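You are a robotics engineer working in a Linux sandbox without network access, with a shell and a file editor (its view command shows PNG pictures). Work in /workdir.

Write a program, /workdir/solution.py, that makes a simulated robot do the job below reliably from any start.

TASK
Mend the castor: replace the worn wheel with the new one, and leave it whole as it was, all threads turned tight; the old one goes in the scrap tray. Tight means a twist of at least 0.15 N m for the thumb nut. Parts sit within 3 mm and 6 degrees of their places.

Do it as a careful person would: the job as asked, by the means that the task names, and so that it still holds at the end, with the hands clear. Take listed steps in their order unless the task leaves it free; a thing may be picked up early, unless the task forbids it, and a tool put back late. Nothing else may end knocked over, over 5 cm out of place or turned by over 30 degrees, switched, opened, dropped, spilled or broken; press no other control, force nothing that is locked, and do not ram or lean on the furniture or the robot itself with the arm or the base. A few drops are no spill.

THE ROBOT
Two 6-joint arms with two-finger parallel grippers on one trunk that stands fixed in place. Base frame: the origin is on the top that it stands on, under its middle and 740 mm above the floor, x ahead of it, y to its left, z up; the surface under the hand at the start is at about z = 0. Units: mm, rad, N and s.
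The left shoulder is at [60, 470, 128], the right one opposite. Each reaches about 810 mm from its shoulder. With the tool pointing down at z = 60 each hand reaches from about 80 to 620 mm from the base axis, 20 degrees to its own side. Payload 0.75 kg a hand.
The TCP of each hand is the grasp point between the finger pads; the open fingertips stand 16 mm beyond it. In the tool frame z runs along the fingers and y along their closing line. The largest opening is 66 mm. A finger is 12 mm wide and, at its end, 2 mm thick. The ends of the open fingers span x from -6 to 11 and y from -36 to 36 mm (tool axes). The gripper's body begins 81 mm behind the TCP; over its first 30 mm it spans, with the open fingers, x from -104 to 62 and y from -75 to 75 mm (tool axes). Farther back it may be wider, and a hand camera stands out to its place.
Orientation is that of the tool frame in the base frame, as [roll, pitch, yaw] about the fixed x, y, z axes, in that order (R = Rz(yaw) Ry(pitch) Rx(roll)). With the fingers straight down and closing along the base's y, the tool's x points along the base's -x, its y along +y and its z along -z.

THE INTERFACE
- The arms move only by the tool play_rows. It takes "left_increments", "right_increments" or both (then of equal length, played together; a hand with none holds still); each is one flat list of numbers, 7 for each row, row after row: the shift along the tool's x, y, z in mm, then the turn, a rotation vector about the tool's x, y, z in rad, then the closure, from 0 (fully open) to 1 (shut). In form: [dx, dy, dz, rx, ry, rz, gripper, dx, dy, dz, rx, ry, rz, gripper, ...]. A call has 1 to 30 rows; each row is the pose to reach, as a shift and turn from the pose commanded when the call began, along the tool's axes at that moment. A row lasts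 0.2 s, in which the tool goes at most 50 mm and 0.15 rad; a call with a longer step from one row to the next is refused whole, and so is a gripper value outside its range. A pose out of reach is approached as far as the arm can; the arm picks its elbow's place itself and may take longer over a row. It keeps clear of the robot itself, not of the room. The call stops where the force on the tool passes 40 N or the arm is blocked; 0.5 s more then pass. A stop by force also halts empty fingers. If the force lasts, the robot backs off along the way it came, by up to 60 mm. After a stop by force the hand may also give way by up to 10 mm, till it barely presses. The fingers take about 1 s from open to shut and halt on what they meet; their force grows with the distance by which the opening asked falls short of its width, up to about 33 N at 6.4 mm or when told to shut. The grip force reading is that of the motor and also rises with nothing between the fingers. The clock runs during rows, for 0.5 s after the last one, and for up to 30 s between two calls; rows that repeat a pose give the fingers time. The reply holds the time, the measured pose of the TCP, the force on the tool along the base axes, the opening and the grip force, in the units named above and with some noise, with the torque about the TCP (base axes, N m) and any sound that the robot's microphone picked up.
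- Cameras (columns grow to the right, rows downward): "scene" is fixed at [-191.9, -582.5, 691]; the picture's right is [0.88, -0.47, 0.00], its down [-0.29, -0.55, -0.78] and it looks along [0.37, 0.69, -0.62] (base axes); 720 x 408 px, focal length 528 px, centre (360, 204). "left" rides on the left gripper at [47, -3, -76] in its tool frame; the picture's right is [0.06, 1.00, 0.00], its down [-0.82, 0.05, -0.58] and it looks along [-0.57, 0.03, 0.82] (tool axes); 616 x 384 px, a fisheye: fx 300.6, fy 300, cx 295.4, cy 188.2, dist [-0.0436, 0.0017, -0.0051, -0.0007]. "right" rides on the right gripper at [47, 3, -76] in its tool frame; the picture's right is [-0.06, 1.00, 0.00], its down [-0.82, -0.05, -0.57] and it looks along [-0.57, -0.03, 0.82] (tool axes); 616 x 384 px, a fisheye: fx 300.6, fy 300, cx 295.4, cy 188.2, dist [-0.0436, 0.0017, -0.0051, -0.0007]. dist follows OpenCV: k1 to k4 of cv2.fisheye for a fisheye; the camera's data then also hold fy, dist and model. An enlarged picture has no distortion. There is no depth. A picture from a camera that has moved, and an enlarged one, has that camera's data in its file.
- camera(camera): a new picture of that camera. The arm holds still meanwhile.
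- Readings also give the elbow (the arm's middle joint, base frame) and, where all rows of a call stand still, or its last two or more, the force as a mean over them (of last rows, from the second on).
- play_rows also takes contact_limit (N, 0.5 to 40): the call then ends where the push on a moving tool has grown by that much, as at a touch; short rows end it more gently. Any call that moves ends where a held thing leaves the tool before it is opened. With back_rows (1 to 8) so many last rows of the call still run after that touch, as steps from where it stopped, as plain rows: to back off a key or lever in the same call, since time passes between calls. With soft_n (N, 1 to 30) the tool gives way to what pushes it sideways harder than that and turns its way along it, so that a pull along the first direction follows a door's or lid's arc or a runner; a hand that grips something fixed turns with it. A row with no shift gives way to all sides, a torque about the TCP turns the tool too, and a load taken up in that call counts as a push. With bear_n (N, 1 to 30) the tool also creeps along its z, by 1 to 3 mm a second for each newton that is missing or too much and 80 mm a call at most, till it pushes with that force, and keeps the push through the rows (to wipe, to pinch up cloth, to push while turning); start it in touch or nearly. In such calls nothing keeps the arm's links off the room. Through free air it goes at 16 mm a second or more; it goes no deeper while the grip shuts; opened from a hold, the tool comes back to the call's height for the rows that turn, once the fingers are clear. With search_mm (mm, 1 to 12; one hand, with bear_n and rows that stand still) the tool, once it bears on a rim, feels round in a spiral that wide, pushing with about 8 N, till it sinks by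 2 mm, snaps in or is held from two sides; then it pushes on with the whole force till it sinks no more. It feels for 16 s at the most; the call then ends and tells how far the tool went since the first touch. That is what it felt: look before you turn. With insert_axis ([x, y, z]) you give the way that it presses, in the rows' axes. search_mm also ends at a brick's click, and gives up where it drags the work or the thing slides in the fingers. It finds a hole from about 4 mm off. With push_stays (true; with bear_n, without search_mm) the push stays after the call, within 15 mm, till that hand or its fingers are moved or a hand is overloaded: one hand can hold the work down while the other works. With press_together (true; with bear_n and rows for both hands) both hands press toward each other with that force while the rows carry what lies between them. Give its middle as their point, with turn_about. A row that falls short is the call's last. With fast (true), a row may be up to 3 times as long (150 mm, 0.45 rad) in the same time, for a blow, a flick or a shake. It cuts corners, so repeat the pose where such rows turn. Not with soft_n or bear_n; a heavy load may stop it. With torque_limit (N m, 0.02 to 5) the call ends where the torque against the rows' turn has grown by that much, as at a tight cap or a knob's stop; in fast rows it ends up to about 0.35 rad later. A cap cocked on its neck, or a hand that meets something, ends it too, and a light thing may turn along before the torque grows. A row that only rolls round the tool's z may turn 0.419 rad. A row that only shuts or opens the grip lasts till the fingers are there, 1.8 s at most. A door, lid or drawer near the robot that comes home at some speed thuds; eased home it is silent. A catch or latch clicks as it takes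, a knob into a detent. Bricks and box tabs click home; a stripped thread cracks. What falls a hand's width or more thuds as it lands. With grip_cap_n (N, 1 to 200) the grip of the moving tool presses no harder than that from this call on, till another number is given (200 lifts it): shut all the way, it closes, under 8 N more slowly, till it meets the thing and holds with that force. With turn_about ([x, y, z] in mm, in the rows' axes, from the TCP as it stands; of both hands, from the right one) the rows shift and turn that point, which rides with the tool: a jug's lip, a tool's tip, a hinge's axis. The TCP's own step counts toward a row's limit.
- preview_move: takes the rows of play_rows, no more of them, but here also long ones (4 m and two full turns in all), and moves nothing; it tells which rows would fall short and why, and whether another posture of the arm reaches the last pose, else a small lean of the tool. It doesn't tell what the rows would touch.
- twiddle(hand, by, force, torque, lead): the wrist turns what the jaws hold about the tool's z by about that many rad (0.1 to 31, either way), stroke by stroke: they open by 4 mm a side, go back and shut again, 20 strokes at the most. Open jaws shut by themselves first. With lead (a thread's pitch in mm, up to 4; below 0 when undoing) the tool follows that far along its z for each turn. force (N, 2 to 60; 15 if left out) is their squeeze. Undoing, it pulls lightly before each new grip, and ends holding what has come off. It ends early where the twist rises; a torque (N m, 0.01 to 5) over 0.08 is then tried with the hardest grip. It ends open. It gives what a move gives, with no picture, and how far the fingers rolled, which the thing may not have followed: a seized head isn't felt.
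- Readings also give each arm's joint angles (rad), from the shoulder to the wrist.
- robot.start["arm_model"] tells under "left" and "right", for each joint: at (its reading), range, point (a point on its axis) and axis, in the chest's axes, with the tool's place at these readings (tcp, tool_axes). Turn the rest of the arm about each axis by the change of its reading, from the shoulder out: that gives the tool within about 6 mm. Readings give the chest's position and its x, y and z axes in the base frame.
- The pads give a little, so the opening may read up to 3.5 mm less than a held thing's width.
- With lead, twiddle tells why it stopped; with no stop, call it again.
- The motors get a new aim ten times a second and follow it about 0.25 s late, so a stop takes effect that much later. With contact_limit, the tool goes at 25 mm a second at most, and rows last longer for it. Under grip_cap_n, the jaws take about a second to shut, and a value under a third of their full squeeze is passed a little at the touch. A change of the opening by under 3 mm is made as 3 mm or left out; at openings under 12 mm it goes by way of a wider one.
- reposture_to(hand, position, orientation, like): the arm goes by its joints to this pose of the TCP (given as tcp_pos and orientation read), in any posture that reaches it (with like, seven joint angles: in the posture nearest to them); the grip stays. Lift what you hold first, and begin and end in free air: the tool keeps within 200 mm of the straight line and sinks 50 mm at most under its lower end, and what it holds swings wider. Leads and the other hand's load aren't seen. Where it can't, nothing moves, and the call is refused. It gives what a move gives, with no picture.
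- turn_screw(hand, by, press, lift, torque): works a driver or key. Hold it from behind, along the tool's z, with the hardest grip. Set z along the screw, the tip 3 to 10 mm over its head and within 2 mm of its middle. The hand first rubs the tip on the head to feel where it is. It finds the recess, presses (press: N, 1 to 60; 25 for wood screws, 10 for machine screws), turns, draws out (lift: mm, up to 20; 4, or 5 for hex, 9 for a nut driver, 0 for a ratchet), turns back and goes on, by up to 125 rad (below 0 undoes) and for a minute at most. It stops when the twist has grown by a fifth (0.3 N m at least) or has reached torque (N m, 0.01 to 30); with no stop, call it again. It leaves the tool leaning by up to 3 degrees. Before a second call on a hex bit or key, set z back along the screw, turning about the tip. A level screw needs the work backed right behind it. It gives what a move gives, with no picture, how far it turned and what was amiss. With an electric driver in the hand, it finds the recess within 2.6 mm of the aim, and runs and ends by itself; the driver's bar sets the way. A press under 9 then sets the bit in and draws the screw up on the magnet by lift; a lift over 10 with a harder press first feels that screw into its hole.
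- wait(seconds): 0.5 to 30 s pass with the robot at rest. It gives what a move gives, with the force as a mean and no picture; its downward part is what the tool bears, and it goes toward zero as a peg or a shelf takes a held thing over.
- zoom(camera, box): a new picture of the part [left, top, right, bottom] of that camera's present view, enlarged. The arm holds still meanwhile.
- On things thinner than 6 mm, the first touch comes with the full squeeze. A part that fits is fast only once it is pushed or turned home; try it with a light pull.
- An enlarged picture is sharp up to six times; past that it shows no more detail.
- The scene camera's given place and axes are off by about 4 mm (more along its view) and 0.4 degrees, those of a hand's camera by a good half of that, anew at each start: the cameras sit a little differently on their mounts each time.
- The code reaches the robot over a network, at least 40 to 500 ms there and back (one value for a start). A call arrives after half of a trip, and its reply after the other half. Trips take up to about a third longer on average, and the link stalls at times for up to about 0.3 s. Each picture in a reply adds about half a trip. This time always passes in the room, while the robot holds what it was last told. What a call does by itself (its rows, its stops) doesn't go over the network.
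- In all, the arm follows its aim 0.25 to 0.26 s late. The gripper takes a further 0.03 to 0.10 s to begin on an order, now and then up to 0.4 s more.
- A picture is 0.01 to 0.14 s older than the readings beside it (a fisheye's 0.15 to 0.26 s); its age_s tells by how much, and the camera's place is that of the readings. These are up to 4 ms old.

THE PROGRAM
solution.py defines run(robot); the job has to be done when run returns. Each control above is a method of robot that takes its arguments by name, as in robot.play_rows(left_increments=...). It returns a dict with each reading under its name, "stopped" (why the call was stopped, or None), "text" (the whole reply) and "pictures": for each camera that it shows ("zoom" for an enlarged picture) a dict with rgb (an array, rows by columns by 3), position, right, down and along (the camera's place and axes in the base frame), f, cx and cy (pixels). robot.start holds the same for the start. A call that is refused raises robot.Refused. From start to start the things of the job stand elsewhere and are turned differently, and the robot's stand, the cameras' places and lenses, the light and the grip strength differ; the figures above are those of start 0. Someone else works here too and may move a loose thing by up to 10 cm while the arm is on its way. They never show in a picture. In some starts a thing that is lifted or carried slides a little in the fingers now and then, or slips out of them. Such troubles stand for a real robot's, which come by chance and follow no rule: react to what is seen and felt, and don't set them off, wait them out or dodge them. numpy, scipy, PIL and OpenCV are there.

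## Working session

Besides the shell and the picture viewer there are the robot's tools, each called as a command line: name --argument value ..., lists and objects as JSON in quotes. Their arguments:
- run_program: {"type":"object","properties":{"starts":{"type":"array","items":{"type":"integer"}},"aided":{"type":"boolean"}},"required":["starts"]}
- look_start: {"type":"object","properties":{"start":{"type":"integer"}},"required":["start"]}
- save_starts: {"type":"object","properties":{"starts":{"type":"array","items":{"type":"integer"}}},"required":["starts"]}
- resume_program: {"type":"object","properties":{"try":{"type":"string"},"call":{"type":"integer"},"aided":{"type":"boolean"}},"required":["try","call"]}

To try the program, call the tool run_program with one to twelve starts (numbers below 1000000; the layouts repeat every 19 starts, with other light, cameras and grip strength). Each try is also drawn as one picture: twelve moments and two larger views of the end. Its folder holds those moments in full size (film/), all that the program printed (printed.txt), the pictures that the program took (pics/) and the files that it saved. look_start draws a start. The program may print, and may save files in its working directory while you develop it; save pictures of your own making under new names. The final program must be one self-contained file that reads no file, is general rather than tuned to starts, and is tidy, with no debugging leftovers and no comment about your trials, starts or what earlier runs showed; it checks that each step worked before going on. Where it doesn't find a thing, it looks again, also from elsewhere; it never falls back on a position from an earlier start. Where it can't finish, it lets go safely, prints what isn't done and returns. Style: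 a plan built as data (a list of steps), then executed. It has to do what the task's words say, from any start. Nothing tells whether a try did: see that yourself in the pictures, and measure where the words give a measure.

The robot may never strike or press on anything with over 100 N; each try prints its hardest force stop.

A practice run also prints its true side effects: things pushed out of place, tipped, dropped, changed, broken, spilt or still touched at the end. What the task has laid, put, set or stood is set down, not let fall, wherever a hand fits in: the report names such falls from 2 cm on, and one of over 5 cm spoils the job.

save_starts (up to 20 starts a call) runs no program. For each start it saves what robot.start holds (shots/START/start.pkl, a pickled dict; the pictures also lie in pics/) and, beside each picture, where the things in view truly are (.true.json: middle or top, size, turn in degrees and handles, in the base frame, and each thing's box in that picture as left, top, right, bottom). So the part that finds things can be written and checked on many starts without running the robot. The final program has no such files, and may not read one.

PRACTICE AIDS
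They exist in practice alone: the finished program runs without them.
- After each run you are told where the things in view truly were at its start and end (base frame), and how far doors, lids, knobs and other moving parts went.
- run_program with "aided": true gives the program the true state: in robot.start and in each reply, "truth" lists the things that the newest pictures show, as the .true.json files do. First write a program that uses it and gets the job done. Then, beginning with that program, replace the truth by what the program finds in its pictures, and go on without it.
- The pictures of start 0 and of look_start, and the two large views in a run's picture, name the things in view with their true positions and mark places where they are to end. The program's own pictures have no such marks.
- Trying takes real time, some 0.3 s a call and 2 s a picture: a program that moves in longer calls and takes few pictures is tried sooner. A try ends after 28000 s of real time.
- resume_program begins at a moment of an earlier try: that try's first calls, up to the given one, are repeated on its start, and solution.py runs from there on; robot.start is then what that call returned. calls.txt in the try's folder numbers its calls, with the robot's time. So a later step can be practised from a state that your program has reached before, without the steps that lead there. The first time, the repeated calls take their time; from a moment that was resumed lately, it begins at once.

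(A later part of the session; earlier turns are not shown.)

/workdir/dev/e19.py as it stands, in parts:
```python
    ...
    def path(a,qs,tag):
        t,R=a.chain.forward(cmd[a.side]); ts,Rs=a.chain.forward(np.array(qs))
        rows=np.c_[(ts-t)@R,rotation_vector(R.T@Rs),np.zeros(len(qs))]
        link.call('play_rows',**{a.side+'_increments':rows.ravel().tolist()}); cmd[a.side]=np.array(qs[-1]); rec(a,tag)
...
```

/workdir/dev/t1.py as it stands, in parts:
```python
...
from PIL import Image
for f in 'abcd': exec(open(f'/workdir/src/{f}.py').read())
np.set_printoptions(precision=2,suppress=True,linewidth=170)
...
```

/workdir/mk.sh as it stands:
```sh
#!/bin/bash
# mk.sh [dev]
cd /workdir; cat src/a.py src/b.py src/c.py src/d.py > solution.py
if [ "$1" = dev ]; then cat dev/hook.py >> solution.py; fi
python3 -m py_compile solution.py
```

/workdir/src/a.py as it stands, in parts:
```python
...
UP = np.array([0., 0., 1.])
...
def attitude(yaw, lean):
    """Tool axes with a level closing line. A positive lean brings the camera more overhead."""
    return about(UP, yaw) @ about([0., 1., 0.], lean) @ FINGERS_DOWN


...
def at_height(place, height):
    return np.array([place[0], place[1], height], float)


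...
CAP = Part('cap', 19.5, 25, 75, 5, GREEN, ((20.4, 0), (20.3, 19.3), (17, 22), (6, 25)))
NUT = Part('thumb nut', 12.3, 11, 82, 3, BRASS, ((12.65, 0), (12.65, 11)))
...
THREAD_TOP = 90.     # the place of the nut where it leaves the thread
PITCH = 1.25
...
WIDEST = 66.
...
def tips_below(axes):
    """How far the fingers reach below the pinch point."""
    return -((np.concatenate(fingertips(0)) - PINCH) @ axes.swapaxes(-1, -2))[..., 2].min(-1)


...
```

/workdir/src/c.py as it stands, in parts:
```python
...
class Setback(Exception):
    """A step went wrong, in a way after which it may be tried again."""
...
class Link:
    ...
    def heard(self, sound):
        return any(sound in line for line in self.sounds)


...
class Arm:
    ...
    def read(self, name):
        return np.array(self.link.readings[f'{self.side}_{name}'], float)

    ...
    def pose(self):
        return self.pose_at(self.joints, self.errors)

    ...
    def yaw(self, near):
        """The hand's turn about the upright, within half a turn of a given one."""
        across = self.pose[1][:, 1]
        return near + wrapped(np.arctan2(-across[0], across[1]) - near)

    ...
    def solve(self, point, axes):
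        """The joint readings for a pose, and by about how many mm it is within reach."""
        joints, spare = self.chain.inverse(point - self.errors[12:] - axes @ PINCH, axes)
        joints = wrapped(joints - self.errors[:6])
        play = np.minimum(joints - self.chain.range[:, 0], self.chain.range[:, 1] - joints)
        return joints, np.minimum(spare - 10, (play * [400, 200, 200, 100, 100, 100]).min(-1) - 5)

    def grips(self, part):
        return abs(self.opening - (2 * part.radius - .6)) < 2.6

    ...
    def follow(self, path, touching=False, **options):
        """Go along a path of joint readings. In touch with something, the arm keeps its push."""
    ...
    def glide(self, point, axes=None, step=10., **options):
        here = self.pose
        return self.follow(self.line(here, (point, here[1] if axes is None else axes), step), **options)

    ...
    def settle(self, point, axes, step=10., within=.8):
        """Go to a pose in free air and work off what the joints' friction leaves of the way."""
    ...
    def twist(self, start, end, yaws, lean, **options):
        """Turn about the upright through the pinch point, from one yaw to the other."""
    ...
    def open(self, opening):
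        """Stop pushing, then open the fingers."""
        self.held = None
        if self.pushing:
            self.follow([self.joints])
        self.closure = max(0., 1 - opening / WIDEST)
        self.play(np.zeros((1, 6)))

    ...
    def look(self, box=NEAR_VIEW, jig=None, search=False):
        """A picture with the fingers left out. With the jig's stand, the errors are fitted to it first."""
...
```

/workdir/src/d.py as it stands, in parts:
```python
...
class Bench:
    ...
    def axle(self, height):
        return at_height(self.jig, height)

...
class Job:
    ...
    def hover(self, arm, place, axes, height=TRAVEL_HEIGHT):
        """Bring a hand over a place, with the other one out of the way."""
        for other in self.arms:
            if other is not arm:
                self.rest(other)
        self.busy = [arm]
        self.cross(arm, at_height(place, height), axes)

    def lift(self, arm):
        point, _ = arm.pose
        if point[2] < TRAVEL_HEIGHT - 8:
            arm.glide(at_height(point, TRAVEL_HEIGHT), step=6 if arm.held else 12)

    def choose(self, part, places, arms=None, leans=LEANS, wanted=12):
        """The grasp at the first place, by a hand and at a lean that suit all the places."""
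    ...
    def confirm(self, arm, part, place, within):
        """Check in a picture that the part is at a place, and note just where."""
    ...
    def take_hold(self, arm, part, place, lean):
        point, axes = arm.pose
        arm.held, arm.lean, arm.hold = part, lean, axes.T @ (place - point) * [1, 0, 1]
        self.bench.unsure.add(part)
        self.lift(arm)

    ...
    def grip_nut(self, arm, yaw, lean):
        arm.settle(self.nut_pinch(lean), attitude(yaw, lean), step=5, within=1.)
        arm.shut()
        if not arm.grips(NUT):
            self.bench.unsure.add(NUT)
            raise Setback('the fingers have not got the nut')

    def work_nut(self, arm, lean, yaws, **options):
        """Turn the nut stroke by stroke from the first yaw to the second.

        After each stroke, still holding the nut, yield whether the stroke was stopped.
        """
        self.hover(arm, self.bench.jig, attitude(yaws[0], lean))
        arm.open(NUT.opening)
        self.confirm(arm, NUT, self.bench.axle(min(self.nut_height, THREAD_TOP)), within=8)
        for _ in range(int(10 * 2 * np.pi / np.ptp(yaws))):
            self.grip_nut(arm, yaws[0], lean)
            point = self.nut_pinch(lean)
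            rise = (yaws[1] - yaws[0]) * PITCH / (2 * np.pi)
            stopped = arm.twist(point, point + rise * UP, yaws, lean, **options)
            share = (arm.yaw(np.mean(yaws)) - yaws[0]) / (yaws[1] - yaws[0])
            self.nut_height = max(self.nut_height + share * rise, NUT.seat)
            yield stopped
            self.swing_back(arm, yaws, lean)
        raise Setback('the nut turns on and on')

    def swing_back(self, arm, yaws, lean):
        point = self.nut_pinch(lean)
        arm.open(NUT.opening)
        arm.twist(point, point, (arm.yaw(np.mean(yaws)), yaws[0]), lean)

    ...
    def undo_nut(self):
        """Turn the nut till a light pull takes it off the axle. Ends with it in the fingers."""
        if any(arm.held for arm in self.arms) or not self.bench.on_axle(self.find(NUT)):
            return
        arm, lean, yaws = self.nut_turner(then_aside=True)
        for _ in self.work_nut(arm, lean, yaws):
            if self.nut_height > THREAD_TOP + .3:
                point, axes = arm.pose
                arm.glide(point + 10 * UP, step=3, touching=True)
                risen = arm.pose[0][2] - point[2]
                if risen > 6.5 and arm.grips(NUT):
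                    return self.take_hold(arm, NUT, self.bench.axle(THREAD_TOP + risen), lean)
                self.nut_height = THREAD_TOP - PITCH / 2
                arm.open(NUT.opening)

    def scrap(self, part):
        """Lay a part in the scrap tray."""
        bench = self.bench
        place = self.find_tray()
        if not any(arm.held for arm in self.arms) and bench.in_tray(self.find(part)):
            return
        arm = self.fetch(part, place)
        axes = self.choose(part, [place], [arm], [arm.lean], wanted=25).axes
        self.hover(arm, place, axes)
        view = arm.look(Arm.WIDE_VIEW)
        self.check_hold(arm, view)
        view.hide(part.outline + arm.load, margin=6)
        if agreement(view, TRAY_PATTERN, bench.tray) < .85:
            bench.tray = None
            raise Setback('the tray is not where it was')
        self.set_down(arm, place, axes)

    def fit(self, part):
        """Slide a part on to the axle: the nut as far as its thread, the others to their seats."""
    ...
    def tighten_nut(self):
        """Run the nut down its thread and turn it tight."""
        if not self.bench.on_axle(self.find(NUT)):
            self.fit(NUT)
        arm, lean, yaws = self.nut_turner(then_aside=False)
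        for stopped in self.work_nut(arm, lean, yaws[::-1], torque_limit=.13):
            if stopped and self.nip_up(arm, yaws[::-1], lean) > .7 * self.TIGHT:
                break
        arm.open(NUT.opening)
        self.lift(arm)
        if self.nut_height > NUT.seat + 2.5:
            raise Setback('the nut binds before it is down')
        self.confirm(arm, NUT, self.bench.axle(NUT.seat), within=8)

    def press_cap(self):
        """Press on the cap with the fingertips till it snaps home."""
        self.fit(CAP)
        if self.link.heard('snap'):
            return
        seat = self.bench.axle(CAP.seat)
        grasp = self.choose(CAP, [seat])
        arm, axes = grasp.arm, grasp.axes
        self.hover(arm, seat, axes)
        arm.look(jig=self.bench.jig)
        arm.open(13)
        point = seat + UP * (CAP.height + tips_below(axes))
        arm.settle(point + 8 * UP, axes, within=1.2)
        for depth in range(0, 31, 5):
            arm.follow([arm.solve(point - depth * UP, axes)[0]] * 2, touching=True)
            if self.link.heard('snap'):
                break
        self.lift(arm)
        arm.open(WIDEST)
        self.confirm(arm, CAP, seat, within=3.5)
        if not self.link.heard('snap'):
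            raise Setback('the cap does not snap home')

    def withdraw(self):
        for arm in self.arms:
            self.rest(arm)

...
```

run_program --starts '[0,1,5,8]' --aided true

```text
start 0: the program ran to its end; ended at 621 s after 322 calls; force stops 0; side effects: none; picture: runs/025_start0/film.png
truly, at the start (base frame, mm): new wheel middle [163.0, 166.0, 11.0], turned 142.0 degrees; hub cap middle [190.0, 30.0, 87.0], turned -90.0 degrees; worn wheel middle [190.0, 30.0, 63.0], turned -90.0 degrees; scrap tray top [190.0, -210.0, 4.0], turned -90.0 degrees; leaflet middle [426.0, 137.0, 133.0], turned -84.0 degrees; scrap tray middle [190.0, -210.0, 20.0], turned -90.0 degrees
truly, at the end (base frame, mm): new wheel middle [190.0, 30.0, 63.0], turned 142.0 degrees; hub cap middle [190.0, 30.0, 87.0], turned -167.0 degrees; worn wheel middle [185.0, -210.0, 15.0], turned -89.0 degrees; scrap tray top [190.0, -210.0, 4.0], turned -90.0 degrees; scrap tray middle [190.0, -210.0, 20.0], turned -90.0 degrees; leaflet middle [426.0, 137.0, 133.0], turned -84.0 degrees
Done: find the things
Done: take off the cap
Done: undo the thumb nut
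Done: lay the thumb nut aside
Done: take off the spacer
Done: put the worn wheel in the scrap tray
Done: fit the new wheel
Done: fit the spacer
Done: put the thumb nut on the axle
Done: turn the thumb nut tight
Done: put the cap on
Done: press the cap home
Done: take the hands clear
calls 322 robot time 620.5 real 256

start 1: the program ran to its end; ended at 939 s after 384 calls; force stops 0; side effects: none; picture: runs/025_start1/film.png
truly, at the start (base frame, mm): new wheel middle [191.0, 199.0, 11.0], turned 28.0 degrees; hub cap middle [140.0, 30.0, 87.0], turned -90.0 degrees; worn wheel middle [140.0, 30.0, 63.0], turned -90.0 degrees; scrap tray top [140.0, -210.0, 4.0], turned -90.0 degrees; leaflet middle [404.0, -36.0, 133.0], turned -93.0 degrees; scrap tray middle [140.0, -210.0, 20.0], turned -90.0 degrees
truly, at the end (base frame, mm): new wheel middle [140.0, 30.0, 63.0], turned 29.0 degrees; hub cap middle [140.0, 30.0, 89.0], turned -71.0 degrees; worn wheel middle [139.0, -206.0, 15.0], turned -90.0 degrees; scrap tray top [140.0, -210.0, 4.0], turned -90.0 degrees; scrap tray middle [140.0, -210.0, 20.0], turned -90.0 degrees
Done: find the things
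Done: take off the cap
Done: undo the thumb nut
Done: lay the thumb nut aside
Done: take off the spacer
Done: put the worn wheel in the scrap tray
Done: fit the new wheel
Done: fit the spacer
Done: put the thumb nut on the axle
Done: turn the thumb nut tight
Done: put the cap on
Done: press the cap home
Done: take the hands clear
calls 384 robot time 939.2 real 385

start 5: the program ran to its end; ended at 815 s after 401 calls; force stops 0; side effects: none; picture: runs/025_start5/film.png
truly, at the start (base frame, mm): new wheel middle [177.0, 293.0, 11.0], turned -165.0 degrees; hub cap middle [90.0, 80.0, 87.0], turned -90.0 degrees; worn wheel middle [90.0, 80.0, 63.0], turned -90.0 degrees; scrap tray top [90.0, -160.0, 4.0], turned -90.0 degrees
truly, at the end (base frame, mm): new wheel middle [90.0, 80.0, 63.0], turned -162.0 degrees; spacer middle [90.0, 80.0, 78.0], turned -106.0 degrees; thumb nut middle [90.0, 80.0, 88.0], turned 81.0 degrees; hub cap middle [80.0, 245.0, 13.0], turned -63.0 degrees; worn wheel middle [92.0, -158.0, 15.0], turned -75.0 degrees; scrap tray top [90.0, -160.0, 4.0], turned -90.0 degrees; scrap tray middle [90.0, -160.0, 20.0], turned -90.0 degrees; leaflet middle [375.0, -41.0, 133.0], turned -81.0 degrees
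Done: find the things
Done: take off the cap
Setback (undo the thumb nut): the fingers have not got the nut
Done: undo the thumb nut
Done: lay the thumb nut aside
Done: take off the spacer
Done: put the worn wheel in the scrap tray
Done: fit the new wheel
Setback (fit the spacer): the spacer is not in view
Done: fit the spacer
Done: put the thumb nut on the axle
Setback (turn the thumb nut tight): the fingers have not got the nut
Setback (turn the thumb nut tight): the fingers have not got the nut
Setback (turn the thumb nut tight): the fingers have not got the nut
Setback (turn the thumb nut tight): the fingers have not got the nut
Setback (turn the thumb nut tight): the fingers have not got the nut
Setback (turn the thumb nut tight): the fingers have not got the nut
Not done: turn the thumb nut tight; put the cap on; press the cap home; take the hands clear
calls 401 robot time 814.7 real 322

start 8: the program ran to its end; ended at 618 s after 341 calls; force stops 0; side effects: none; picture: runs/025_start8/film.png
truly, at the start (base frame, mm): new wheel middle [256.0, 67.0, 11.0], turned 143.0 degrees; hub cap middle [290.0, -120.0, 87.0], turned -90.0 degrees; worn wheel middle [290.0, -120.0, 63.0], turned -90.0 degrees; scrap tray top [290.0, -360.0, 4.0], turned -90.0 degrees; scrap tray middle [290.0, -360.0, 20.0], turned -90.0 degrees; leaflet middle [568.0, -109.0, 133.0], turned -86.0 degrees
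truly, at the end (base frame, mm): new wheel middle [290.0, -120.0, 63.0], turned -123.0 degrees; hub cap middle [290.0, -120.0, 87.0], turned -72.0 degrees; worn wheel middle [299.0, -363.0, 15.0], turned -88.0 degrees; scrap tray top [290.0, -360.0, 4.0], turned -90.0 degrees; scrap tray middle [290.0, -360.0, 20.0], turned -90.0 degrees
Done: find the things
Done: take off the cap
Done: undo the thumb nut
Done: lay the thumb nut aside
Done: take off the spacer
Done: put the worn wheel in the scrap tray
Done: fit the new wheel
Done: fit the spacer
Setback (put the thumb nut on the axle): the thumb nut is not in view
Done: put the thumb nut on the axle
Done: turn the thumb nut tight
Done: put the cap on
Done: press the cap home
Done: take the hands clear
calls 341 robot time 617.5 real 251
```

```bash
cd /workdir; cat > dev/lg.sh <<'E'
#!/bin/bash
# lg.sh run from-pattern n [skip]
awk -v p="$2" '$0~p{f=1} f' /workdir/runs/$1/log.txt | tail -n +$((${4:-0}+1)) | head -$3 | sed -E 's/\.glide//; s/\.look\.picture//; s/slide_on/so/; s/work_nut/wn/; s/ +/ /g; s/\[ /[/g; s/thumb //; s/\(left hand\)|\(right hand\)//' | cut -c1-${W:-175}
E
chmod +x dev/lg.sh; dev/lg.sh 025_start1 '===== put the cap' 60
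```

```text
===== put the cap on real 366 s
361 898s l fetch.hover.cross n14 [-48.4 123.7 136.6] y0.01 t16.9 F[2 -5 0] T0.00 w40.5
362 899s l fetch.open n1 [-48.6 124.2 136.9] y0.01 t16.9 F[2 -5 1] T0.03 w54.6
363 zoom fetch.confirm
 fit cap from [-48.1 125. -1. ] to [-47.2 124.4 -2.2] tilt -0.0 sup 0.88 [((-46), (125), 0, 0)]
364 902s l fetch.settle n9 [-47.9 123.4 43.1] y-0.01 t17.4 F[1 -2 2] T0.02 w54.6
365 zoom fetch.confirm
 fit cap from [-47.2 124.4 -2.2] to [-47.4 123.9 -3.4] tilt -0.0 sup 1.00 [((-46), (125), 0, 0)]
366 903s l fetch.settle n2 [-47.1 125. 33.6] y0.00 t17.2 F[0 -2 4] T-0.01 w54.6
367 906s l fetch.settle n10 [-48.2 123.5 8.3] y0.00 t17.3 F[1 -2 4] T-0.01 w54.6
368 907s l fetch.shut n1 [-48.4 123.2 7.8] y0.00 t17.2 F[0 2 4] T-0.05 w38.1
369 910s l fetch.take_hold.lift n13 [-49.1 125.6 75. ] y0.00 t17.1 F[0 0 -4] T0.02 w38.1 load[-48.1 125.8 63.8] true[-47 126 67 t1 y-81]
370 914s l fetch.take_hold.lift n12 [-49. 124.2 133.1] y0.00 t17.0 F[1 0 -5] T-0.03 w38.1 load[-47.9 124.3 122. ] true[-47 125 125 t0 y-81]
371 917s l hover.cross n14 [0.4 0.5 133.2] y0.00 t17.3 F[-4 8 -2] T-0.00 w37.2 load[1.4 0.6 122. ] true[1 1 125 t1 y-71]
372 zoom so
 align [0.2 0.6 0. ]
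 fit cap from [1.6 1.1 122.1] to [2. 0.9 122.9] tilt -2.7 sup 0.66 [((1), (1), 125, 1)]
 fit cap from [1.6 1.1 122.1] to [1.9 0.9 123.1] tilt -2.0 sup 0.66 [((1), (1), 125, 1)]
373 920s l so.settle n6 [-1.8 -1.3 117.5] y-0.00 t17.3 F[0 0 2] T0.03 w37.2 load[0.2 -1.5 107.1] true[-1 -1 109 t0 y-71]
374 921s l so.settle.trim n2 [-3.1 0.2 116.7] y-0.01 t17.4 F[0 -1 1] T0.02 w37.2 load[-1.1 0. 106.3] true[-2 0 108 t0 y-72]
375 zoom so
 align [0.3 0.1 0.1]
 fit cap from [-0.8 0.1 106.4] to [-1.7 0.2 106.8] tilt -0.1 sup 0.63 [((-2), (0), 108, 0)]
 fit cap from [-0.8 0.1 106.4] to [-1.7 0.2 107. ] tilt -0.1 sup 0.66 [((-2), (0), 108, 0)]
376 923s l so.settle n5 [-1.4 -0.3 109.7] y-0.00 t17.2 F[2 0 2] T-0.03 w37.2 load[-0.2 -0.4 99.8] true[-1 0 101 t0 y-71]
377 925s l so n7 [-0.3 1.1 99.5] y0.00 t17.1 F[0 -2 2] T-0.01 w37.2 load[0.9 0.9 89.5] true[0 1 91 t0 y-71]
378 927s l so n7 [-0.3 -0.5 90.4] y0.00 t17.1 F[1 -2 2] T0.01 w37.2 load[0.9 -0.6 80.4] true[0 0 82 t0 y-71]
379 929s l so n6 [-0.9 -0.3 84.2] y0.01 t17.3 F[1 -1 7] T-0.02 w37.2 load[0.3 -0.5 74.2] true[0 0 76 t0 y-71]
380 930s l let_go.open n2 [-1. -0.4 84.3] y0.01 t17.4 F[0 1 6] T0.00 w37.2
381 932s l let_go.open n1 [-1.1 -0.5 84.2] y0.01 t17.4 F[0 -1 3] T0.01 w55.2 |heard: snap
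382 934s l let_go.lift n8 [-1. 1. 133.9] y0.01 t17.3 F[0 0 -4] T-0.01 w55.2
383 zoom let_go.confirm
 align [-0.4 0.1 -0.6]
 fit cap from [0. 0. 75.] to [0.3 -0.3 74.4] tilt -0.0 sup 1.00 [((0), (0), 76, 0)]
===== press the cap home real 384 s
===== take the hands clear real 384 s
384 939s l rest.cross n21 [81.5 351.3 298.3] y0.01 t1.5 F[0 0 -4] T-0.01 w55.2
```

```bash
cd /workdir; dev/lg.sh 025_start5 '===== undo' 42; echo; dev/lg.sh 025_start5 '===== turn the' 40
```

```text
===== undo the nut real 29 s
36 75s l wn.hover.cross n10 [0.7 -1. 133.4] y-0.64 t34.8 F[-2 8 -2] T-0.02 w54.8
37 76s l wn.open n1 [0.4 -1.2 133.4] y-0.64 t34.7 F[-2 8 -2] T-0.04 w40.7
38 zoom wn.confirm
 align [0.4 0.1 0.2]
 fit nut from [0. 0. 82.] to [-0.1 -0.4 86.2] tilt 0.0 sup 1.00 [((0), (0), 82, 0)]
39 80s l wn.grip_nut.settle n12 [-0.5 -1. 91.3] y-0.65 t34.2 F[1 -2 2] T0.04 w40.7 true[0 0 82 t0 y-90]
40 82s l wn.grip_nut.settle.trim n2 [-0.9 0.4 90. ] y-0.65 t34.4 F[0 0 1] T-0.00 w40.7 true[0 0 82 t0 y-90]
41 83s l wn.grip_nut.shut n1 [-0.9 0.4 89.9] y-0.65 t34.5 F[0 -3 2] T0.04 w24.8 true[0 0 82 t0 y-90]
42 87s l wn.twist n17 [-0.1 0. 89.5] y1.20 t34.2 F[2 -15 -10] T0.06 w23.7 true[0 0 83 t0 y-1]
43 88s l wn.swing_back.open n2 [-0.1 0. 89.5] y1.20 t34.3 F[1 -13 -9] T0.01 w23.7 true[0 0 83 t0 y-1]
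44 90s l wn.swing_back.open n1 [-0.2 -0.3 93.7] y1.20 t34.9 F[1 -6 0] T-0.11 w40.7 true[0 0 83 t0 y-1]
45 94s l wn.swing_back.twist n17 [1.2 0.7 94. ] y-0.64 t34.4 F[0 3 1] T-0.03 w40.7 true[0 0 83 t0 y-1]
46 95s l wn.grip_nut.settle n2 [0.3 -0.3 92.4] y-0.64 t33.9 F[0 -1 2] T-0.03 w40.7 true[0 0 83 t0 y-1]
47 96s l wn.grip_nut.shut n1 [-0. -0.2 92.1] y-0.64 t34.3 F[1 0 4] T0.02 w23.7 true[0 0 83 t0 y-1]
48 101s l wn.twist n17 [-0.4 0.4 91.2] y1.20 t34.5 F[2 -15 -9] T0.09 w23.7 true[0 0 83 t0 y104]
49 102s l wn.swing_back.open n2 [-0.4 0.3 91.2] y1.20 t34.8 F[2 -12 -6] T-0.02 w23.7 true[0 0 83 t0 y105]
50 103s l wn.swing_back.open n1 [-1.7 1.3 92.8] y1.19 t34.9 F[1 -4 -1] T-0.07 w40.7 true[0 0 83 t0 y105]
51 108s l wn.swing_back.twist n17 [-1.5 1.5 91. ] y-0.64 t34.9 F[-2 8 -1] T-0.00 w40.7 true[0 0 83 t0 y105]
52 109s l wn.grip_nut.settle.trim n2 [-0.7 -0.4 90.2] y-0.64 t34.6 F[-2 6 0] T-0.03 w40.7 true[0 0 83 t0 y105]
53 110s l wn.grip_nut.shut n1 [-0. -0.2 90. ] y-0.65 t34.5 F[-1 9 0] T-0.03 w24.1 true[0 0 83 t0 y104]
54 114s l wn.twist n17 [-0.4 0. 89.4] y1.20 t34.1 F[3 -13 -8] T0.05 w24.1 true[0 0 83 t0 y-150]
55 116s l wn.swing_back.open n2 [-0.4 -0. 89.4] y1.21 t34.5 F[2 -8 -4] T0.15 w24.1 true[0 0 83 t0 y-149]
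56 117s l wn.swing_back.open n1 [-0. 0.7 90. ] y1.20 t34.3 F[2 -4 -2] T0.03 w41.1 true[0 0 83 t0 y-149]
57 121s l wn.swing_back.twist n17 [0.9 0.3 92.2] y-0.64 t34.2 F[-3 8 -1] T-0.00 w41.1 true[0 0 83 t0 y-149]
58 123s l wn.grip_nut.shut n1 [0. -0.5 91.8] y-0.65 t34.6 F[-2 6 0] T-0.01 w24.1 true[0 0 83 t0 y-149]
59 127s l wn.twist n17 [-0.4 0.3 91.2] y1.19 t34.3 F[3 -12 -7] T0.04 w24.1 true[0 0 84 t0 y-43]
60 128s l wn.swing_back.open n2 [-0.4 0.3 91.2] y1.20 t34.5 F[1 -13 -10] T0.06 w24.1 true[0 0 84 t0 y-42]
61 129s l wn.swing_back.open n1 [-0.9 0.9 93.1] y1.19 t34.6 F[2 -5 -3] T0.01 w41.1 true[0 0 84 t0 y-42]
62 134s l wn.swing_back.twist n17 [-0.4 -0.2 92.6] y-0.65 t34.7 F[-2 7 -1] T0.01 w41.1 true[0 0 84 t0 y-42]
63 135s l wn.grip_nut.shut n1 [-0.1 -0.2 92.3] y-0.65 t34.8 F[-2 7 0] T0.02 w24.1 true[0 0 84 t0 y-42]
64 139s l wn.twist n17 [-0.5 -0. 91.6] y1.19 t34.6 F[2 -11 -7] T0.06 w24.1 true[0 0 84 t0 y65]
65 140s l wn.swing_back.open n2 [-0.5 -0.1 91.7] y1.19 t34.9 F[1 -11 -7] T0.02 w24.1 true[0 0 84 t0 y65]
66 142s l wn.swing_back.open n1 [-0.2 -0.5 95.1] y1.19 t35.4 F[2 -6 0] T-0.09 w41.1 true[0 0 84 t0 y65]
67 146s l wn.swing_back.twist n17 [-0. 1. 93.3] y-0.64 t34.5 F[-2 8 -1] T0.02 w41.1 true[0 0 84 t0 y65]
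68 147s l wn.grip_nut.settle.trim n2 [0. -2.3 91.7] y-0.64 t34.3 F[0 2 1] T0.04 w41.1 true[0 0 84 t0 y65]
69 149s l wn.grip_nut.settle.trim n2 [0.3 -0.3 92. ] y-0.65 t34.4 F[-2 4 -1] T0.02 w41.1 true[0 0 84 t0 y65]
70 150s l wn.grip_nut.shut n1 [0.1 -0.5 92. ] y-0.65 t34.5 F[1 -1 1] T0.01 w24.4 true[0 0 84 t0 y65]
71 154s l wn.twist n17 [-0.2 0.8 91.4] y1.20 t34.2 F[3 -19 -13] T0.04 w24.1 true[0 0 85 t0 y174]
72 155s l wn.swing_back.open n2 [-0.2 1.1 91.4] y1.21 t34.1 F[1 -17 -12] T0.06 w24.1 true[0 0 85 t0 y176]
73 157s l wn.swing_back.open n1 [-0.8 1.5 97. ] y1.20 t34.6 F[0 -4 -1] T-0.04 w41.1 true[0 0 85 t0 y176]
74 161s l wn.swing_back.twist n17 [-0.6 1.1 94.9] y-0.64 t34.4 F[-3 7 -2] T-0.02 w41.1 true[0 0 85 t0 y176]

===== turn the nut tight real 257 s
307 654s l wn.hover.cross n14 [3.3 -1.6 138.7] y1.12 t34.9 F[2 -6 0] T-0.08 w40.7 true[0 1 82 t180 y-47]
308 656s l wn.open n1 [3.3 -1.5 138.6] y1.12 t34.9 F[2 -5 0] T-0.09 w40.7 true[0 1 82 t180 y-47]
309 zoom wn.confirm
 align [0. -0.5 0.7]
 fit nut from [0. 0. 90.] to [0.6 1.3 86.6] tilt -0.0 sup 1.00 [((0), (1), 82, 180)]
310 659s l wn.grip_nut.settle n12 [-0.7 1.2 97.5] y1.12 t34.1 F[2 -1 3] T-0.07 w40.7 true[0 1 82 t180 y-47]
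311 661s l wn.grip_nut.settle.trim n2 [-0.6 1.2 96.8] y1.12 t33.9 F[0 1 2] T-0.09 w40.7 true[0 1 82 t180 y-47]
312 662s l wn.grip_nut.settle n2 [-1.4 0.3 98.3] y1.11 t34.1 F[-2 4 -2] T0.04 w40.7 true[0 1 82 t180 y-47]
313 663s l wn.grip_nut.settle.trim n2 [1.6 -1.5 99.4] y1.12 t34.5 F[-1 2 0] T-0.04 w40.7 true[0 1 82 t180 y-47]
314 664s l wn.grip_nut.settle.trim n2 [1.2 -0.6 99.3] y1.12 t34.5 F[0 -1 1] T-0.06 w40.7 true[0 1 82 t180 y-47]
315 666s l wn.grip_nut.settle.trim n2 [0.9 0.2 99.1] y1.12 t34.3 F[-1 1 -1] T0.03 w40.7 true[0 1 82 t180 y-47]
316 669s l wn.grip_nut.shut n1 [0.5 1.2 99.4] y1.12 t34.3 F[0 3 0] T0.09 w0.0 true[0 1 82 t180 y-47]
!!!!! the fingers have not got the nut
317 670s l open n1 [-0.1 0.6 99.8] y1.12 t34.3 F[0 2 1] T-0.05 w15.9
318 672s l lift n6 [-1. 2.7 135.5] y1.12 t34.4 F[-1 -1 -4] T0.08 w15.9
319 zoom find.near_and_far
 fit nut from [-2.9 2.1 82. ] to [-0.2 1.2 82.1] tilt 0.0 sup 0.42 [((0), (1), 82, 180)]
 fit nut from [-2.2 2.6 90. ] to [1.2 1.4 89.8] tilt 0.0 sup 0.49 [((0), (1), 82, 180)]
 fit nut from [-1.8 2.8 95. ] to [2.1 1.4 94.9] tilt 0.0 sup 0.34 [((0), (1), 82, 180)]
320 camera find.near_and_far.lookouts.scene
 fit nut from [-1.2 -0. 82. ] to [-0.7 0.6 82. ] tilt -0.0 sup 1.00 [((0), (1), 82, 180)]
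 fit nut from [-3.4 -1.1 90. ] to [-2.9 -0.4 90. ] tilt -0.0 sup 1.00 [((0), (1), 82, 180)]
 fit nut from [-4.7 -1.7 95. ] to [-4.3 -1.1 95. ] tilt -0.0 sup 1.00 [((0), (1), 82, 180)]
321 676s l wn.hover.cross n8 [-1.5 -1.5 132.5] y0.87 t25.7 F[-1 4 -1] T-0.01 w15.9 true[0 1 82 t180 y-47]
322 677s l wn.open n1 [-1.5 -1.6 132.5] y0.87 t25.7 F[0 0 1] T-0.02 w41.1 true[0 1 82 t180 y-47]
323 zoom wn.confirm
 align [-0.2 0. 0.1]
 fit nut from [0. 0. 90.] to [-0. 0.5 85.5] tilt -0.0 sup 1.00 [((0), (1), 82, 180)]
324 681s l wn.grip_nut.settle n10 [1.4 -2. 102.4] y0.89 t25.8 F[0 0 3] T-0.03 w41.1 true[0 1 82 t180 y-47]
325 682s l wn.grip_nut.settle n2 [0.7 0.3 98.6] y0.89 t25.7 F[-1 -2 2] T-0.09 w41.1 true[0 1 82 t180 y-47]
326 688s l wn.grip_nut.shut n1 [0.5 0.7 99. ] y0.88 t25.8 F[1 3 6] T-0.05 w4.8 true[1 0 82 t180 y-47]
!!!!! the fingers have not got the nut
327 690s l open n1 [0.9 0.3 99.5] y0.87 t25.8 F[0 -1 0] T0.03 w21.1
328 692s l lift n6 [-0.8 2.8 134.7] y0.86 t25.9 F[-1 0 -4] T0.01 w21.1
329 zoom find.near_and_far
 fit nut from [-0.6 0.7 82. ] to [0.2 0. 82.2] tilt 0.0 sup 0.48 [((1), (0), 82, 180)]
 fit nut from [-0.5 0.6 90. ] to [0.9 -0.5 89.6] tilt 0.0 sup 0.70 [((1), (0), 82, 180)]
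 fit nut from [-0.5 0.5 95. ] to [1.2 -1. 94.8] tilt 0.0 sup 0.46 [((1), (0), 82, 180)]
330 694s l wn.hover.cross n6 [0.2 -0.1 134.3] y0.88 t25.6 F[-1 6 -1] T0.01 w21.1 true[1 0 82 t180 y-47]
```

```bash
cd /workdir; dev/lg.sh 025_start1 '===== turn the' 200 | grep -B3 -A14 nip_up | tail -32; grep -n "t180\|180)" runs/025_start5/log.txt | head -2 | cut -c1-150; grep -n "heard" runs/025_start*/log.txt | sed -E 's/n[0-9]+ \[.*\|/|/'
```

```text
346 870s l wn.swing_back.twist n21 [0.2 -0.4 92.4] y1.45 t17.3 F[3 -8 0] T0.02 w40.8 true[0 0 83 t0 y177]
347 872s l wn.grip_nut.shut n1 [-0.5 -0.4 92.9] y1.45 t17.4 F[1 -8 0] T-0.00 w24.6 true[0 0 83 t0 y178]
348 877s l wn.twist n21 [-0.2 -0.2 92.5] y-0.11 t17.7 F[3 -4 6] T-0.13 w24.6 true[0 0 82 t0 y89] STOP 14 : the torque grew by the amount asked; the commanded pose is 
349 878s l nip_up.swing_back.open n2 [-0.2 -0.2 92.5] y-0.11 t17.7 F[3 -5 6] T-0.14 w24.6
350 879s l nip_up.swing_back.open n1 [-0.1 -0.9 91.8] y-0.09 t17.6 F[2 -4 0] T0.01 w40.8
351 883s l nip_up.swing_back.twist n15 [0.5 -0.6 91.9] y1.46 t17.0 F[2 -7 -1] T-0.01 w40.8
352 884s l nip_up.grip_nut.shut n1 [-0.7 -0.7 91.8] y1.46 t17.0 F[1 -8 -1] T-0.00 w24.3 true[0 0 82 t0 y89]
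353 886s l nip_up n2 [-0.8 -0.7 91.5] y1.36 t17.6 F[-3 5 2] T0.08 w24.3
354 887s l nip_up n2 [-0.9 -0.7 91.4] y1.26 t17.8 F[-2 4 2] T0.18 w24.3
355 888s l nip_up n2 [-0.8 -0.5 91.4] y1.18 t17.6 F[-2 2 0] T0.26 w24.3
356 889s l nip_up n2 [-0.6 0.1 91.4] y1.08 t17.7 F[-2 5 1] T0.33 w24.6
357 890s l open n2 [-0.5 0.1 91.4] y1.08 t17.8 F[-2 5 2] T0.02 w24.6
358 891s l open n1 [0.5 0.1 90.9] y1.08 t17.8 F[0 2 1] T-0.02 w40.5
359 893s l lift n7 [0.7 2.3 133.1] y1.08 t17.7 F[0 0 -4] T-0.00 w40.5
360 zoom confirm
 align [-0.3 -0.2 0. ]
 fit nut from [0. 0. 82.] to [0.1 -0.3 83.9] tilt 0.0 sup 1.00 [((0), (0), 82, 0)]
===== put the cap on real 366 s
361 898s l fetch.hover.cross n14 [-48.4 123.7 136.6] y0.01 t16.9 F[2 -5 0] T0.00 w40.5
362 899s l fetch.open n1 [-48.6 124.2 136.9] y0.01 t16.9 F[2 -5 1] T0.03 w54.6
363 zoom fetch.confirm
 fit cap from [-48.1 125. -1. ] to [-47.2 124.4 -2.2] tilt -0.0 sup 0.88 [((-46), (125), 0, 0)]
364 902s l fetch.settle n9 [-47.9 123.4 43.1] y-0.01 t17.4 F[1 -2 2] T0.02 w54.6
365 zoom fetch.confirm
 fit cap from [-47.2 124.4 -2.2] to [-47.4 123.9 -3.4] tilt -0.0 sup 1.00 [((-46), (125), 0, 0)]
180:162 359s l work_nut.swing_back.open n1 [  0.4   1.6 105.4] y1.20 t35.6 F[ 0 -3  1] T-0.05 w41.1 true[36 157 0 t180 y-39]
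181:163 363s l work_nut.swing_back.twist n17 [-1.3  0.1 96.4] y-0.63 t35.1 F[-3  7  0] T0.02 w41.1 true[36 157 0 t180 y-39]
runs/025_start0/log.txt:41:29 56s l fetch.take_hold.lift.glide |heard: pop
runs/025_start0/log.txt:403:318 612s l  |heard: snap
runs/025_start1/log.txt:39:27 57s l fetch.take_hold.lift.glide |heard: pop
runs/025_start1/log.txt:462:381 932s l let_go.open |heard: snap
runs/025_start5/log.txt:39:27 56s l fetch.take_hold.lift.glide |heard: pop
runs/025_start8/log.txt:38:26 44s r fetch.take_hold.lift.glide |heard: pop
runs/025_start8/log.txt:426:337 610s r  |heard: snap
```

```bash
cd /workdir; sed -n 163,200p runs/025_start5/log.txt | sed -E 's/\.glide//; s/\.look\.picture//; s/work_nut/wn/; s/ +/ /g; s/\[ /[/g' | cut -c1-160; dev/lg.sh 025_start5 '===== put the thumb' 32 | tail -16
```

```text
145 322s l wn.swing_back.twist n17 [0.6 0.2 98.1] y-0.64 t34.2 F[-2 7 0] T0.00 w40.3 true[0 0 89 t0 y5]
146 324s l wn.grip_nut.shut n1 [0.1 -0.1 97.7] y-0.65 t34.6 F[-1 7 0] T0.04 w24.1 true[0 0 89 t0 y3]
147 328s l wn.twist n17 [-0.2 -0.1 97.3] y1.19 t34.5 F[4 -11 -4] T0.07 w24.1 true[0 0 89 t0 y108]
148 329s l wn.swing_back.open n2 [-0.2 0. 97.4] y1.20 t34.6 F[0 -12 -9] T0.10 w24.1 true[0 0 89 t0 y108]
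149 330s l wn.swing_back.open n1 [-1. 0.7 98.2] y1.19 t34.5 F[1 -3 -2] T0.05 w41.1 true[0 0 89 t0 y108]
150 334s l wn.swing_back.twist n17 [-1.1 -1.5 98. ] y-0.64 t34.6 F[-2 8 0] T-0.04 w41.1 true[0 0 89 t0 y108]
151 336s l wn.grip_nut.settle.trim n2 [-0.1 -0.1 98. ] y-0.65 t34.6 F[-2 5 -1] T-0.03 w41.1 true[0 0 89 t0 y108]
152 337s l wn.grip_nut.shut n1 [-0.4 -0. 98.3] y-0.65 t34.7 F[-2 8 0] T0.00 w23.7 true[0 0 89 t0 y108]
153 341s l wn.twist n17 [-0.3 -0.3 97.8] y1.20 t34.8 F[2 -17 -8] T0.02 w23.7 true[0 0 90 t0 y-146]
154 343s l wn.swing_back.open n2 [-0.3 -0.3 97.8] y1.20 t34.9 F[2 -16 -6] T-0.01 w23.7 true[0 0 90 t0 y-146]
155 344s l wn.swing_back.open n1 [-0.8 0.9 101.5] y1.19 t35.5 F[1 -6 0] T-0.06 w40.7 true[0 0 90 t0 y-146]
156 348s l wn.swing_back.twist n17 [0.1 1.5 98.3] y-0.64 t34.7 F[-2 8 -1] T-0.05 w40.7 true[0 0 90 t0 y-146]
157 350s l wn.grip_nut.settle.trim n2 [0. -1. 97.7] y-0.64 t34.2 F[0 3 0] T0.01 w40.7 true[0 0 90 t0 y-146]
158 351s l wn.grip_nut.settle.trim n2 [-0. 0.3 98.2] y-0.64 t34.6 F[-2 6 -1] T-0.04 w40.7 true[0 0 90 t0 y-146]
159 352s l wn.grip_nut.shut n1 [-0.2 0. 98.3] y-0.64 t34.6 F[-2 6 0] T0.01 w24.1 true[0 0 90 t0 y-146]
160 356s l wn.twist n17 [0.6 0.8 102.6] y1.20 t34.9 F[3 -5 -1] T0.04 w24.1 true[1 1 95 t1 y-40]
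161 357s l wn.swing_back.open n2 [0.8 1.8 105.2] y1.20 t35.4 F[2 -6 -1] T-0.09 w24.1 true[1 2 97 t1 y-41]
162 359s l wn.swing_back.open n1 [0.4 1.6 105.4] y1.20 t35.6 F[0 -3 1] T-0.05 w41.1 true[36 157 0 t180 y-39]
163 363s l wn.swing_back.twist n17 [-1.3 0.1 96.4] y-0.63 t35.1 F[-3 7 0] T0.02 w41.1 true[36 157 0 t180 y-39]
164 364s l wn.grip_nut.settle n2 [0.6 -0.6 98.2] y-0.64 t34.3 F[1 0 -2] T-0.02 w41.1 true[36 157 0 t180 y-39]
165 366s l wn.grip_nut.shut n1 [0.5 -0.8 98.6] y-0.64 t34.2 F[-1 2 -1] T-0.01 w7.0 true[36 157 0 t180 y-39]
!!!!! the fingers have not got the nut
166 367s l open n1 [0.5 -0.9 98.9] y-0.64 t33.9 F[0 -3 -2] T0.02 w23.3
167 370s l lift n7 [0.5 0.2 134.9] y-0.64 t34.0 F[0 0 -4] T0.01 w23.3
168 zoom find.near_and_far
 fit thumb nut from [37.7 156.4 0. ] to [37.6 156. -0.1] tilt 0.0 sup 0.90 [((36), (157), 0, 180)]
===== lay the thumb nut aside real 139 s
===== take off the spacer real 139 s
169 373s l fetch.hover.cross n10 [0.4 -1.8 138. ] y-0.00 t25.7 F[2 -8 0] T-0.06 w23.3
170 375s l fetch.open n1 [0.4 -1.7 138.5] y0.00 t25.6 F[3 -7 0] T-0.02 w46.2
171 zoom fetch
 align [-0.3 -0.1 0.1]
172 377s l fetch.settle n6 [0.8 0.2 103.1] y0.00 t25.8 F[0 -1 3] T-0.06 w46.2
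173 zoom fetch
 align [-0. 0. -0.1]
174 379s l fetch.settle n2 [-0.1 0.2 94.3] y0.00 t25.8 F[1 -1 2] T0.02 w46.2
175 381s l fetch.settle n7 [0.9 -0.2 81. ] y-0.00 t25.6 F[0 -2 2] T0.04 w46.2
176 383s l fetch.shut n1 [0.8 0. 79.3] y-0.00 t25.6 F[2 0 6] T0.01 w30.0
 align [-0. 0.1 -0. ]
 fit nut from [1.9 0.3 124.5] to [1.3 0.2 123.7] tilt -0.2 sup 0.65 [((2), (0), 124, 179)]
 fit nut from [1.9 0.3 124.5] to [1.3 0.2 123.3] tilt -0.3 sup 0.65 [((2), (0), 124, 179)]
299 640s l so.settle n6 [1.3 -0.4 115.4] y0.00 t25.5 F[0 0 2] T-0.00 w24.8 load[1.3 -0.6 106.9] true[2 0 107 t179 y-47]
300 zoom so
 align [0.1 0.1 -0.2]
 fit nut from [1.4 -0.5 106.7] to [1.2 -0.6 106.9] tilt -0.4 sup 0.64 [((2), (0), 107, 179)]
 fit nut from [1.4 -0.5 106.7] to [1.2 -0.6 107. ] tilt -0.2 sup 0.64 [((2), (0), 107, 179)]
301 643s l so.settle n6 [0.5 0. 107.4] y0.00 t25.8 F[0 -1 2] T-0.01 w24.8 load[0.3 -0.2 99.1] true[0 0 99 t179 y-47]
302 645s l so n7 [-0.1 -0.3 98.1] y-0.00 t25.8 F[1 -1 2] T-0.03 w24.8 load[-0.3 -0.5 89.7] true[0 0 90 t179 y-48]
303 647s l let_go.open n2 [-0.2 -0.2 97.8] y-0.00 t25.8 F[0 -1 2] T0.04 w24.8
304 648s l let_go.open n1 [-1.4 0.2 96.3] y-0.01 t26.0 F[0 3 0] T-0.02 w40.7
305 650s l let_go.lift n7 [-4.6 2.3 133.7] y-0.02 t26.3 F[0 0 -4] T0.01 w40.7
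306 zoom let_go.confirm
 align [-0. -0. 0.1]
 fit nut from [0. 0. 90.] to [-0.4 0.7 85.7] tilt 0.0 sup 1.00 [((0), (1), 82, 180)]
```

```bash
cd /workdir; dev/lg.sh 025_start0 '===== press' 22; grep -B9 -A6 '!!!!! the spacer' runs/025_start5/log.txt | cut -c1-150;  grep -B6 -A8 '!!!!! the thumb' runs/025_start8/log.txt | cut -c1-150
```

```text
===== press the cap home real 250 s
311 603s l hover.cross n6 [0.1 -0.3 135.9] y-0.00 t0.2 F[-3 8 -3] T0.01 w54.6
312 zoom look.picture
 align [0.1 0.1 -0.2]
313 605s l open n1 [0.2 0. 136.1] y-0.00 t0.3 F[-3 8 -2] T0.00 w13.2
314 607s l settle n6 [0.8 -1. 115.2] y-0.00 t0.1 F[0 -1 2] T0.01 w13.2
315 608s l settle.trim n2 [0.2 0.3 113.3] y-0.00 t0.5 F[0 3 1] T-0.02 w13.2
316 609s l n3 [0.8 -0.1 105.7] y0.00 t0.1 F[0 -1 2] T0.02 w13.2
317 611s l n3 [1.2 -0.5 104.1] y0.00 t0.3 F[0 -1 8] T-0.02 w13.5
318 612s l n3 [0.9 -0.1 103.1] y0.00 t0.5 F[0 1 15] T-0.03 w13.8 |heard: snap
319 614s l lift n6 [0.5 0.8 134.3] y0.00 t0.6 F[1 0 -4] T-0.04 w13.2
320 615s l open n1 [-0.2 0.5 136.5] y0.00 t0.5 F[2 -3 -2] T-0.02 w65.7
321 zoom confirm
 align [-0.1 0.1 -0. ]
 fit cap from [0. 0. 75.] to [1.1 -0.1 72.9] tilt -0.0 sup 0.97 [((0), (0), 75, 0)]
===== take the hands clear real 255 s
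322 620s l rest.cross n21 [38.1 359.4 301.9] y0.00 t0.9 F[3 -2 0] T-0.01 w65.7
246 530s l fetch.hover.cross n22 [153.1 126.1 136.7] y0.91 t26.7 F[0 0 3] T-0.03 w65.9
247 532s l fetch.open n1 [153.2 126.1 135.5] y0.90 t26.7 F[-1  0  2] T-0.04 w45.9
248 zoom fetch.confirm.look.picture
     fit spacer from [152.7 125.6   0.2] to [152.9 124.5   0.4] tilt 0.0 sup 0.67 [((151), (128), 0, 0)]
249 535s l fetch.settle.glide n10 [153.2 122.9  30.1] y0.90 t25.8 F[ 2 -1  3] T-0.05 w45.9
250 536s l fetch.settle.trim.glide n2 [152.4 123.5  29.5] y0.90 t25.8 F[ 2 -2  1] T0.04 w45.9
251 zoom fetch.confirm.look.picture
     fit spacer from [152.9 124.5   0.4] to [152.9 124.5   0.4] tilt 0.0 sup 0.00 []
     fit spacer from [190.7 177.6   0. ] to [195.  171.4  -0.1] tilt 0.0 sup 0.10 []
!!!!! the spacer is not in view
252 540s l lift.glide n12 [149.9 125.7 134. ] y0.89 t25.6 F[ 0 -1 -4] T0.02 w45.9
253 zoom find.near_and_far.look.picture
     fit spacer from [ 10.3 164.5   0. ] to [ 10.9 167.6   0. ] tilt -0.0 sup 0.39 [((220), (116), 0, 0)]
254 camera find.near_and_far.lookouts.scene
     fit spacer from [219.2 113.4   0. ] to [219.2 113.5   0. ] tilt -0.0 sup 1.00 [((220), (116), 0, 0)]
255 545s l fetch.hover.cross n17 [220.9 111.8 133.2] y1.65 t25.7 F[1 0 3] T-0.02 w45.9
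207 381s r fetch.open n1 [-97.   52.3 138.3] y0.15 t0.5 F[ 1  4 -1] T-0.04 w40.6
208 zoom fetch.confirm.look.picture
     fit thumb nut from [-98.   51.9  -0.1] to [-97.5  50.6  -0.3] tilt -0.0 sup 1.00 [((-98), (50), 0, 0)]
209 384s r fetch.settle.glide n10 [-97.7  50.5  29.2] y0.16 t0.3 F[0 1 2] T0.03 w40.6
210 zoom fetch.confirm.look.picture
     fit thumb nut from [-97.5  50.6  -0.3] to [-97.5  50.6  -0.3] tilt 0.0 sup 0.00 []
!!!!! the thumb nut is not in view
211 388s r lift.glide n12 [-97.9  48.9 132.8] y0.15 t0.2 F[ 1  1 -3] T0.05 w40.6
212 zoom find.near_and_far.look.picture
213 camera find.near_and_far.lookouts.scene
     fit thumb nut from [-35.1 118.6   0. ] to [-35.2 118.6  -0. ] tilt 0.0 sup 1.00 [((-35), (119), 0, 0)]
214 391s r fetch.hover.cross n9 [-34.6 118.5 132.4] y0.01 t0.3 F[-3 -9 -2] T0.01 w40.6
215 392s r fetch.open n1 [-34.6 118.6 132.4] y0.01 t0.3 F[-4 -8 -3] T0.00 w40.6
216 zoom fetch.confirm.look.picture
     fit thumb nut from [-35.2 118.6  -0. ] to [-34.5 118.7  -0.2] tilt -0.0 sup 0.90 [((-35), (119), 0, 0)]
```

```bash
cd /workdir; cat > dev/ed.py <<'E'
def sub(f,a,b):
    f='/workdir/src/'+f+'.py'; s=open(f).read(); assert s.count(a)==1,(f,a,s.count(a)); open(f,'w').write(s.replace(a,b))
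def between(f,a,b,new):
    f='/workdir/src/'+f+'.py'; s=open(f).read(); assert s.count(a)==1,(f,a,s.count(a)); i=s.index(a); j=s.index(b,i); open(f,'w').write(s[:i]+new+s[j:])
E
python3 - <<'E'
import sys; sys.path.insert(0,'dev')
from ed import *
between('d',"    def work_nut(","    def swing_back(",'''    def work_nut(self, arm, lean, yaws, **options):
        """Turn the nut stroke by stroke from the first yaw to the second.

        After each stroke, still holding the nut, yield where it was gripped and whether it stopped the hand.
        """
        self.hover(arm, self.bench.jig, attitude(yaws[0], lean))
        arm.open(NUT.opening)
        self.confirm(arm, NUT, self.bench.axle(min(self.nut_height, THREAD_TOP)), within=8)
        rise = (yaws[1] - yaws[0]) * PITCH / (2 * np.pi)
        for _ in range(int(10 * PITCH / abs(rise))):
            self.grip_nut(arm, yaws[0], lean)
            gripped = at_height(self.bench.jig, arm.pose[0][2])
            stopped = arm.twist(gripped, gripped + UP * (rise - 1), yaws, lean, **options)
            share = (arm.yaw(np.mean(yaws)) - yaws[0]) / (yaws[1] - yaws[0])
            self.nut_height = max(self.nut_height + share * rise, NUT.seat)
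            yield gripped, stopped
            if arm.pose[0][2] > gripped[2] + 2 or arm.pushing and self.nut_height > THREAD_TOP - PITCH:
                arm.glide(gripped - 2 * UP, step=5)
            self.swing_back(arm, yaws, lean)
        raise Setback('the nut turns on and on')

''')
between('d',"        for _ in self.work_nut(arm, lean, yaws):","    def scrap(",'''        for gripped, _ in self.work_nut(arm, lean, yaws):
            if self.nut_height > THREAD_TOP - PITCH / 2 or arm.pose[0][2] > gripped[2] + 3:
                arm.glide(gripped + 10 * UP, step=3, touching=True)
                risen = arm.pose[0][2] - gripped[2]
                if not arm.grips(NUT):
                    raise Setback('the fingers have slid off the nut')
                if risen > 5.5:
                    return self.take_hold(arm, NUT, self.bench.axle(THREAD_TOP + risen), lean)

''')
sub('d',"for stopped in self.work_nut","for _, stopped in self.work_nut")
between('d',"    def press_cap(","    def withdraw(",'''    def press_cap(self):
        """Press on the cap with the fingertips till it has snapped home."""
        self.fit(CAP)
        seat = self.bench.axle(CAP.seat)
        grasp = self.choose(CAP, [seat])
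        arm, axes = grasp.arm, grasp.axes
        self.hover(arm, seat, axes)
        arm.look(jig=self.bench.jig)
        arm.open(13)
        point = seat + UP * (CAP.height + tips_below(axes))
        arm.settle(point + 8 * UP, axes, within=1.2)
        for depth in range(0, 31, 5):
            arm.follow([arm.solve(point - depth * UP, axes)[0]], touching=True)
            if depth >= 15 and self.link.heard('snap'):
                break
        self.lift(arm)
        arm.open(WIDEST)
        self.confirm(arm, CAP, seat, within=6)
        if not self.link.heard('snap'):
            raise Setback('the cap does not snap home')

''')
E
./mk.sh dev
```

```text
(no output)
```

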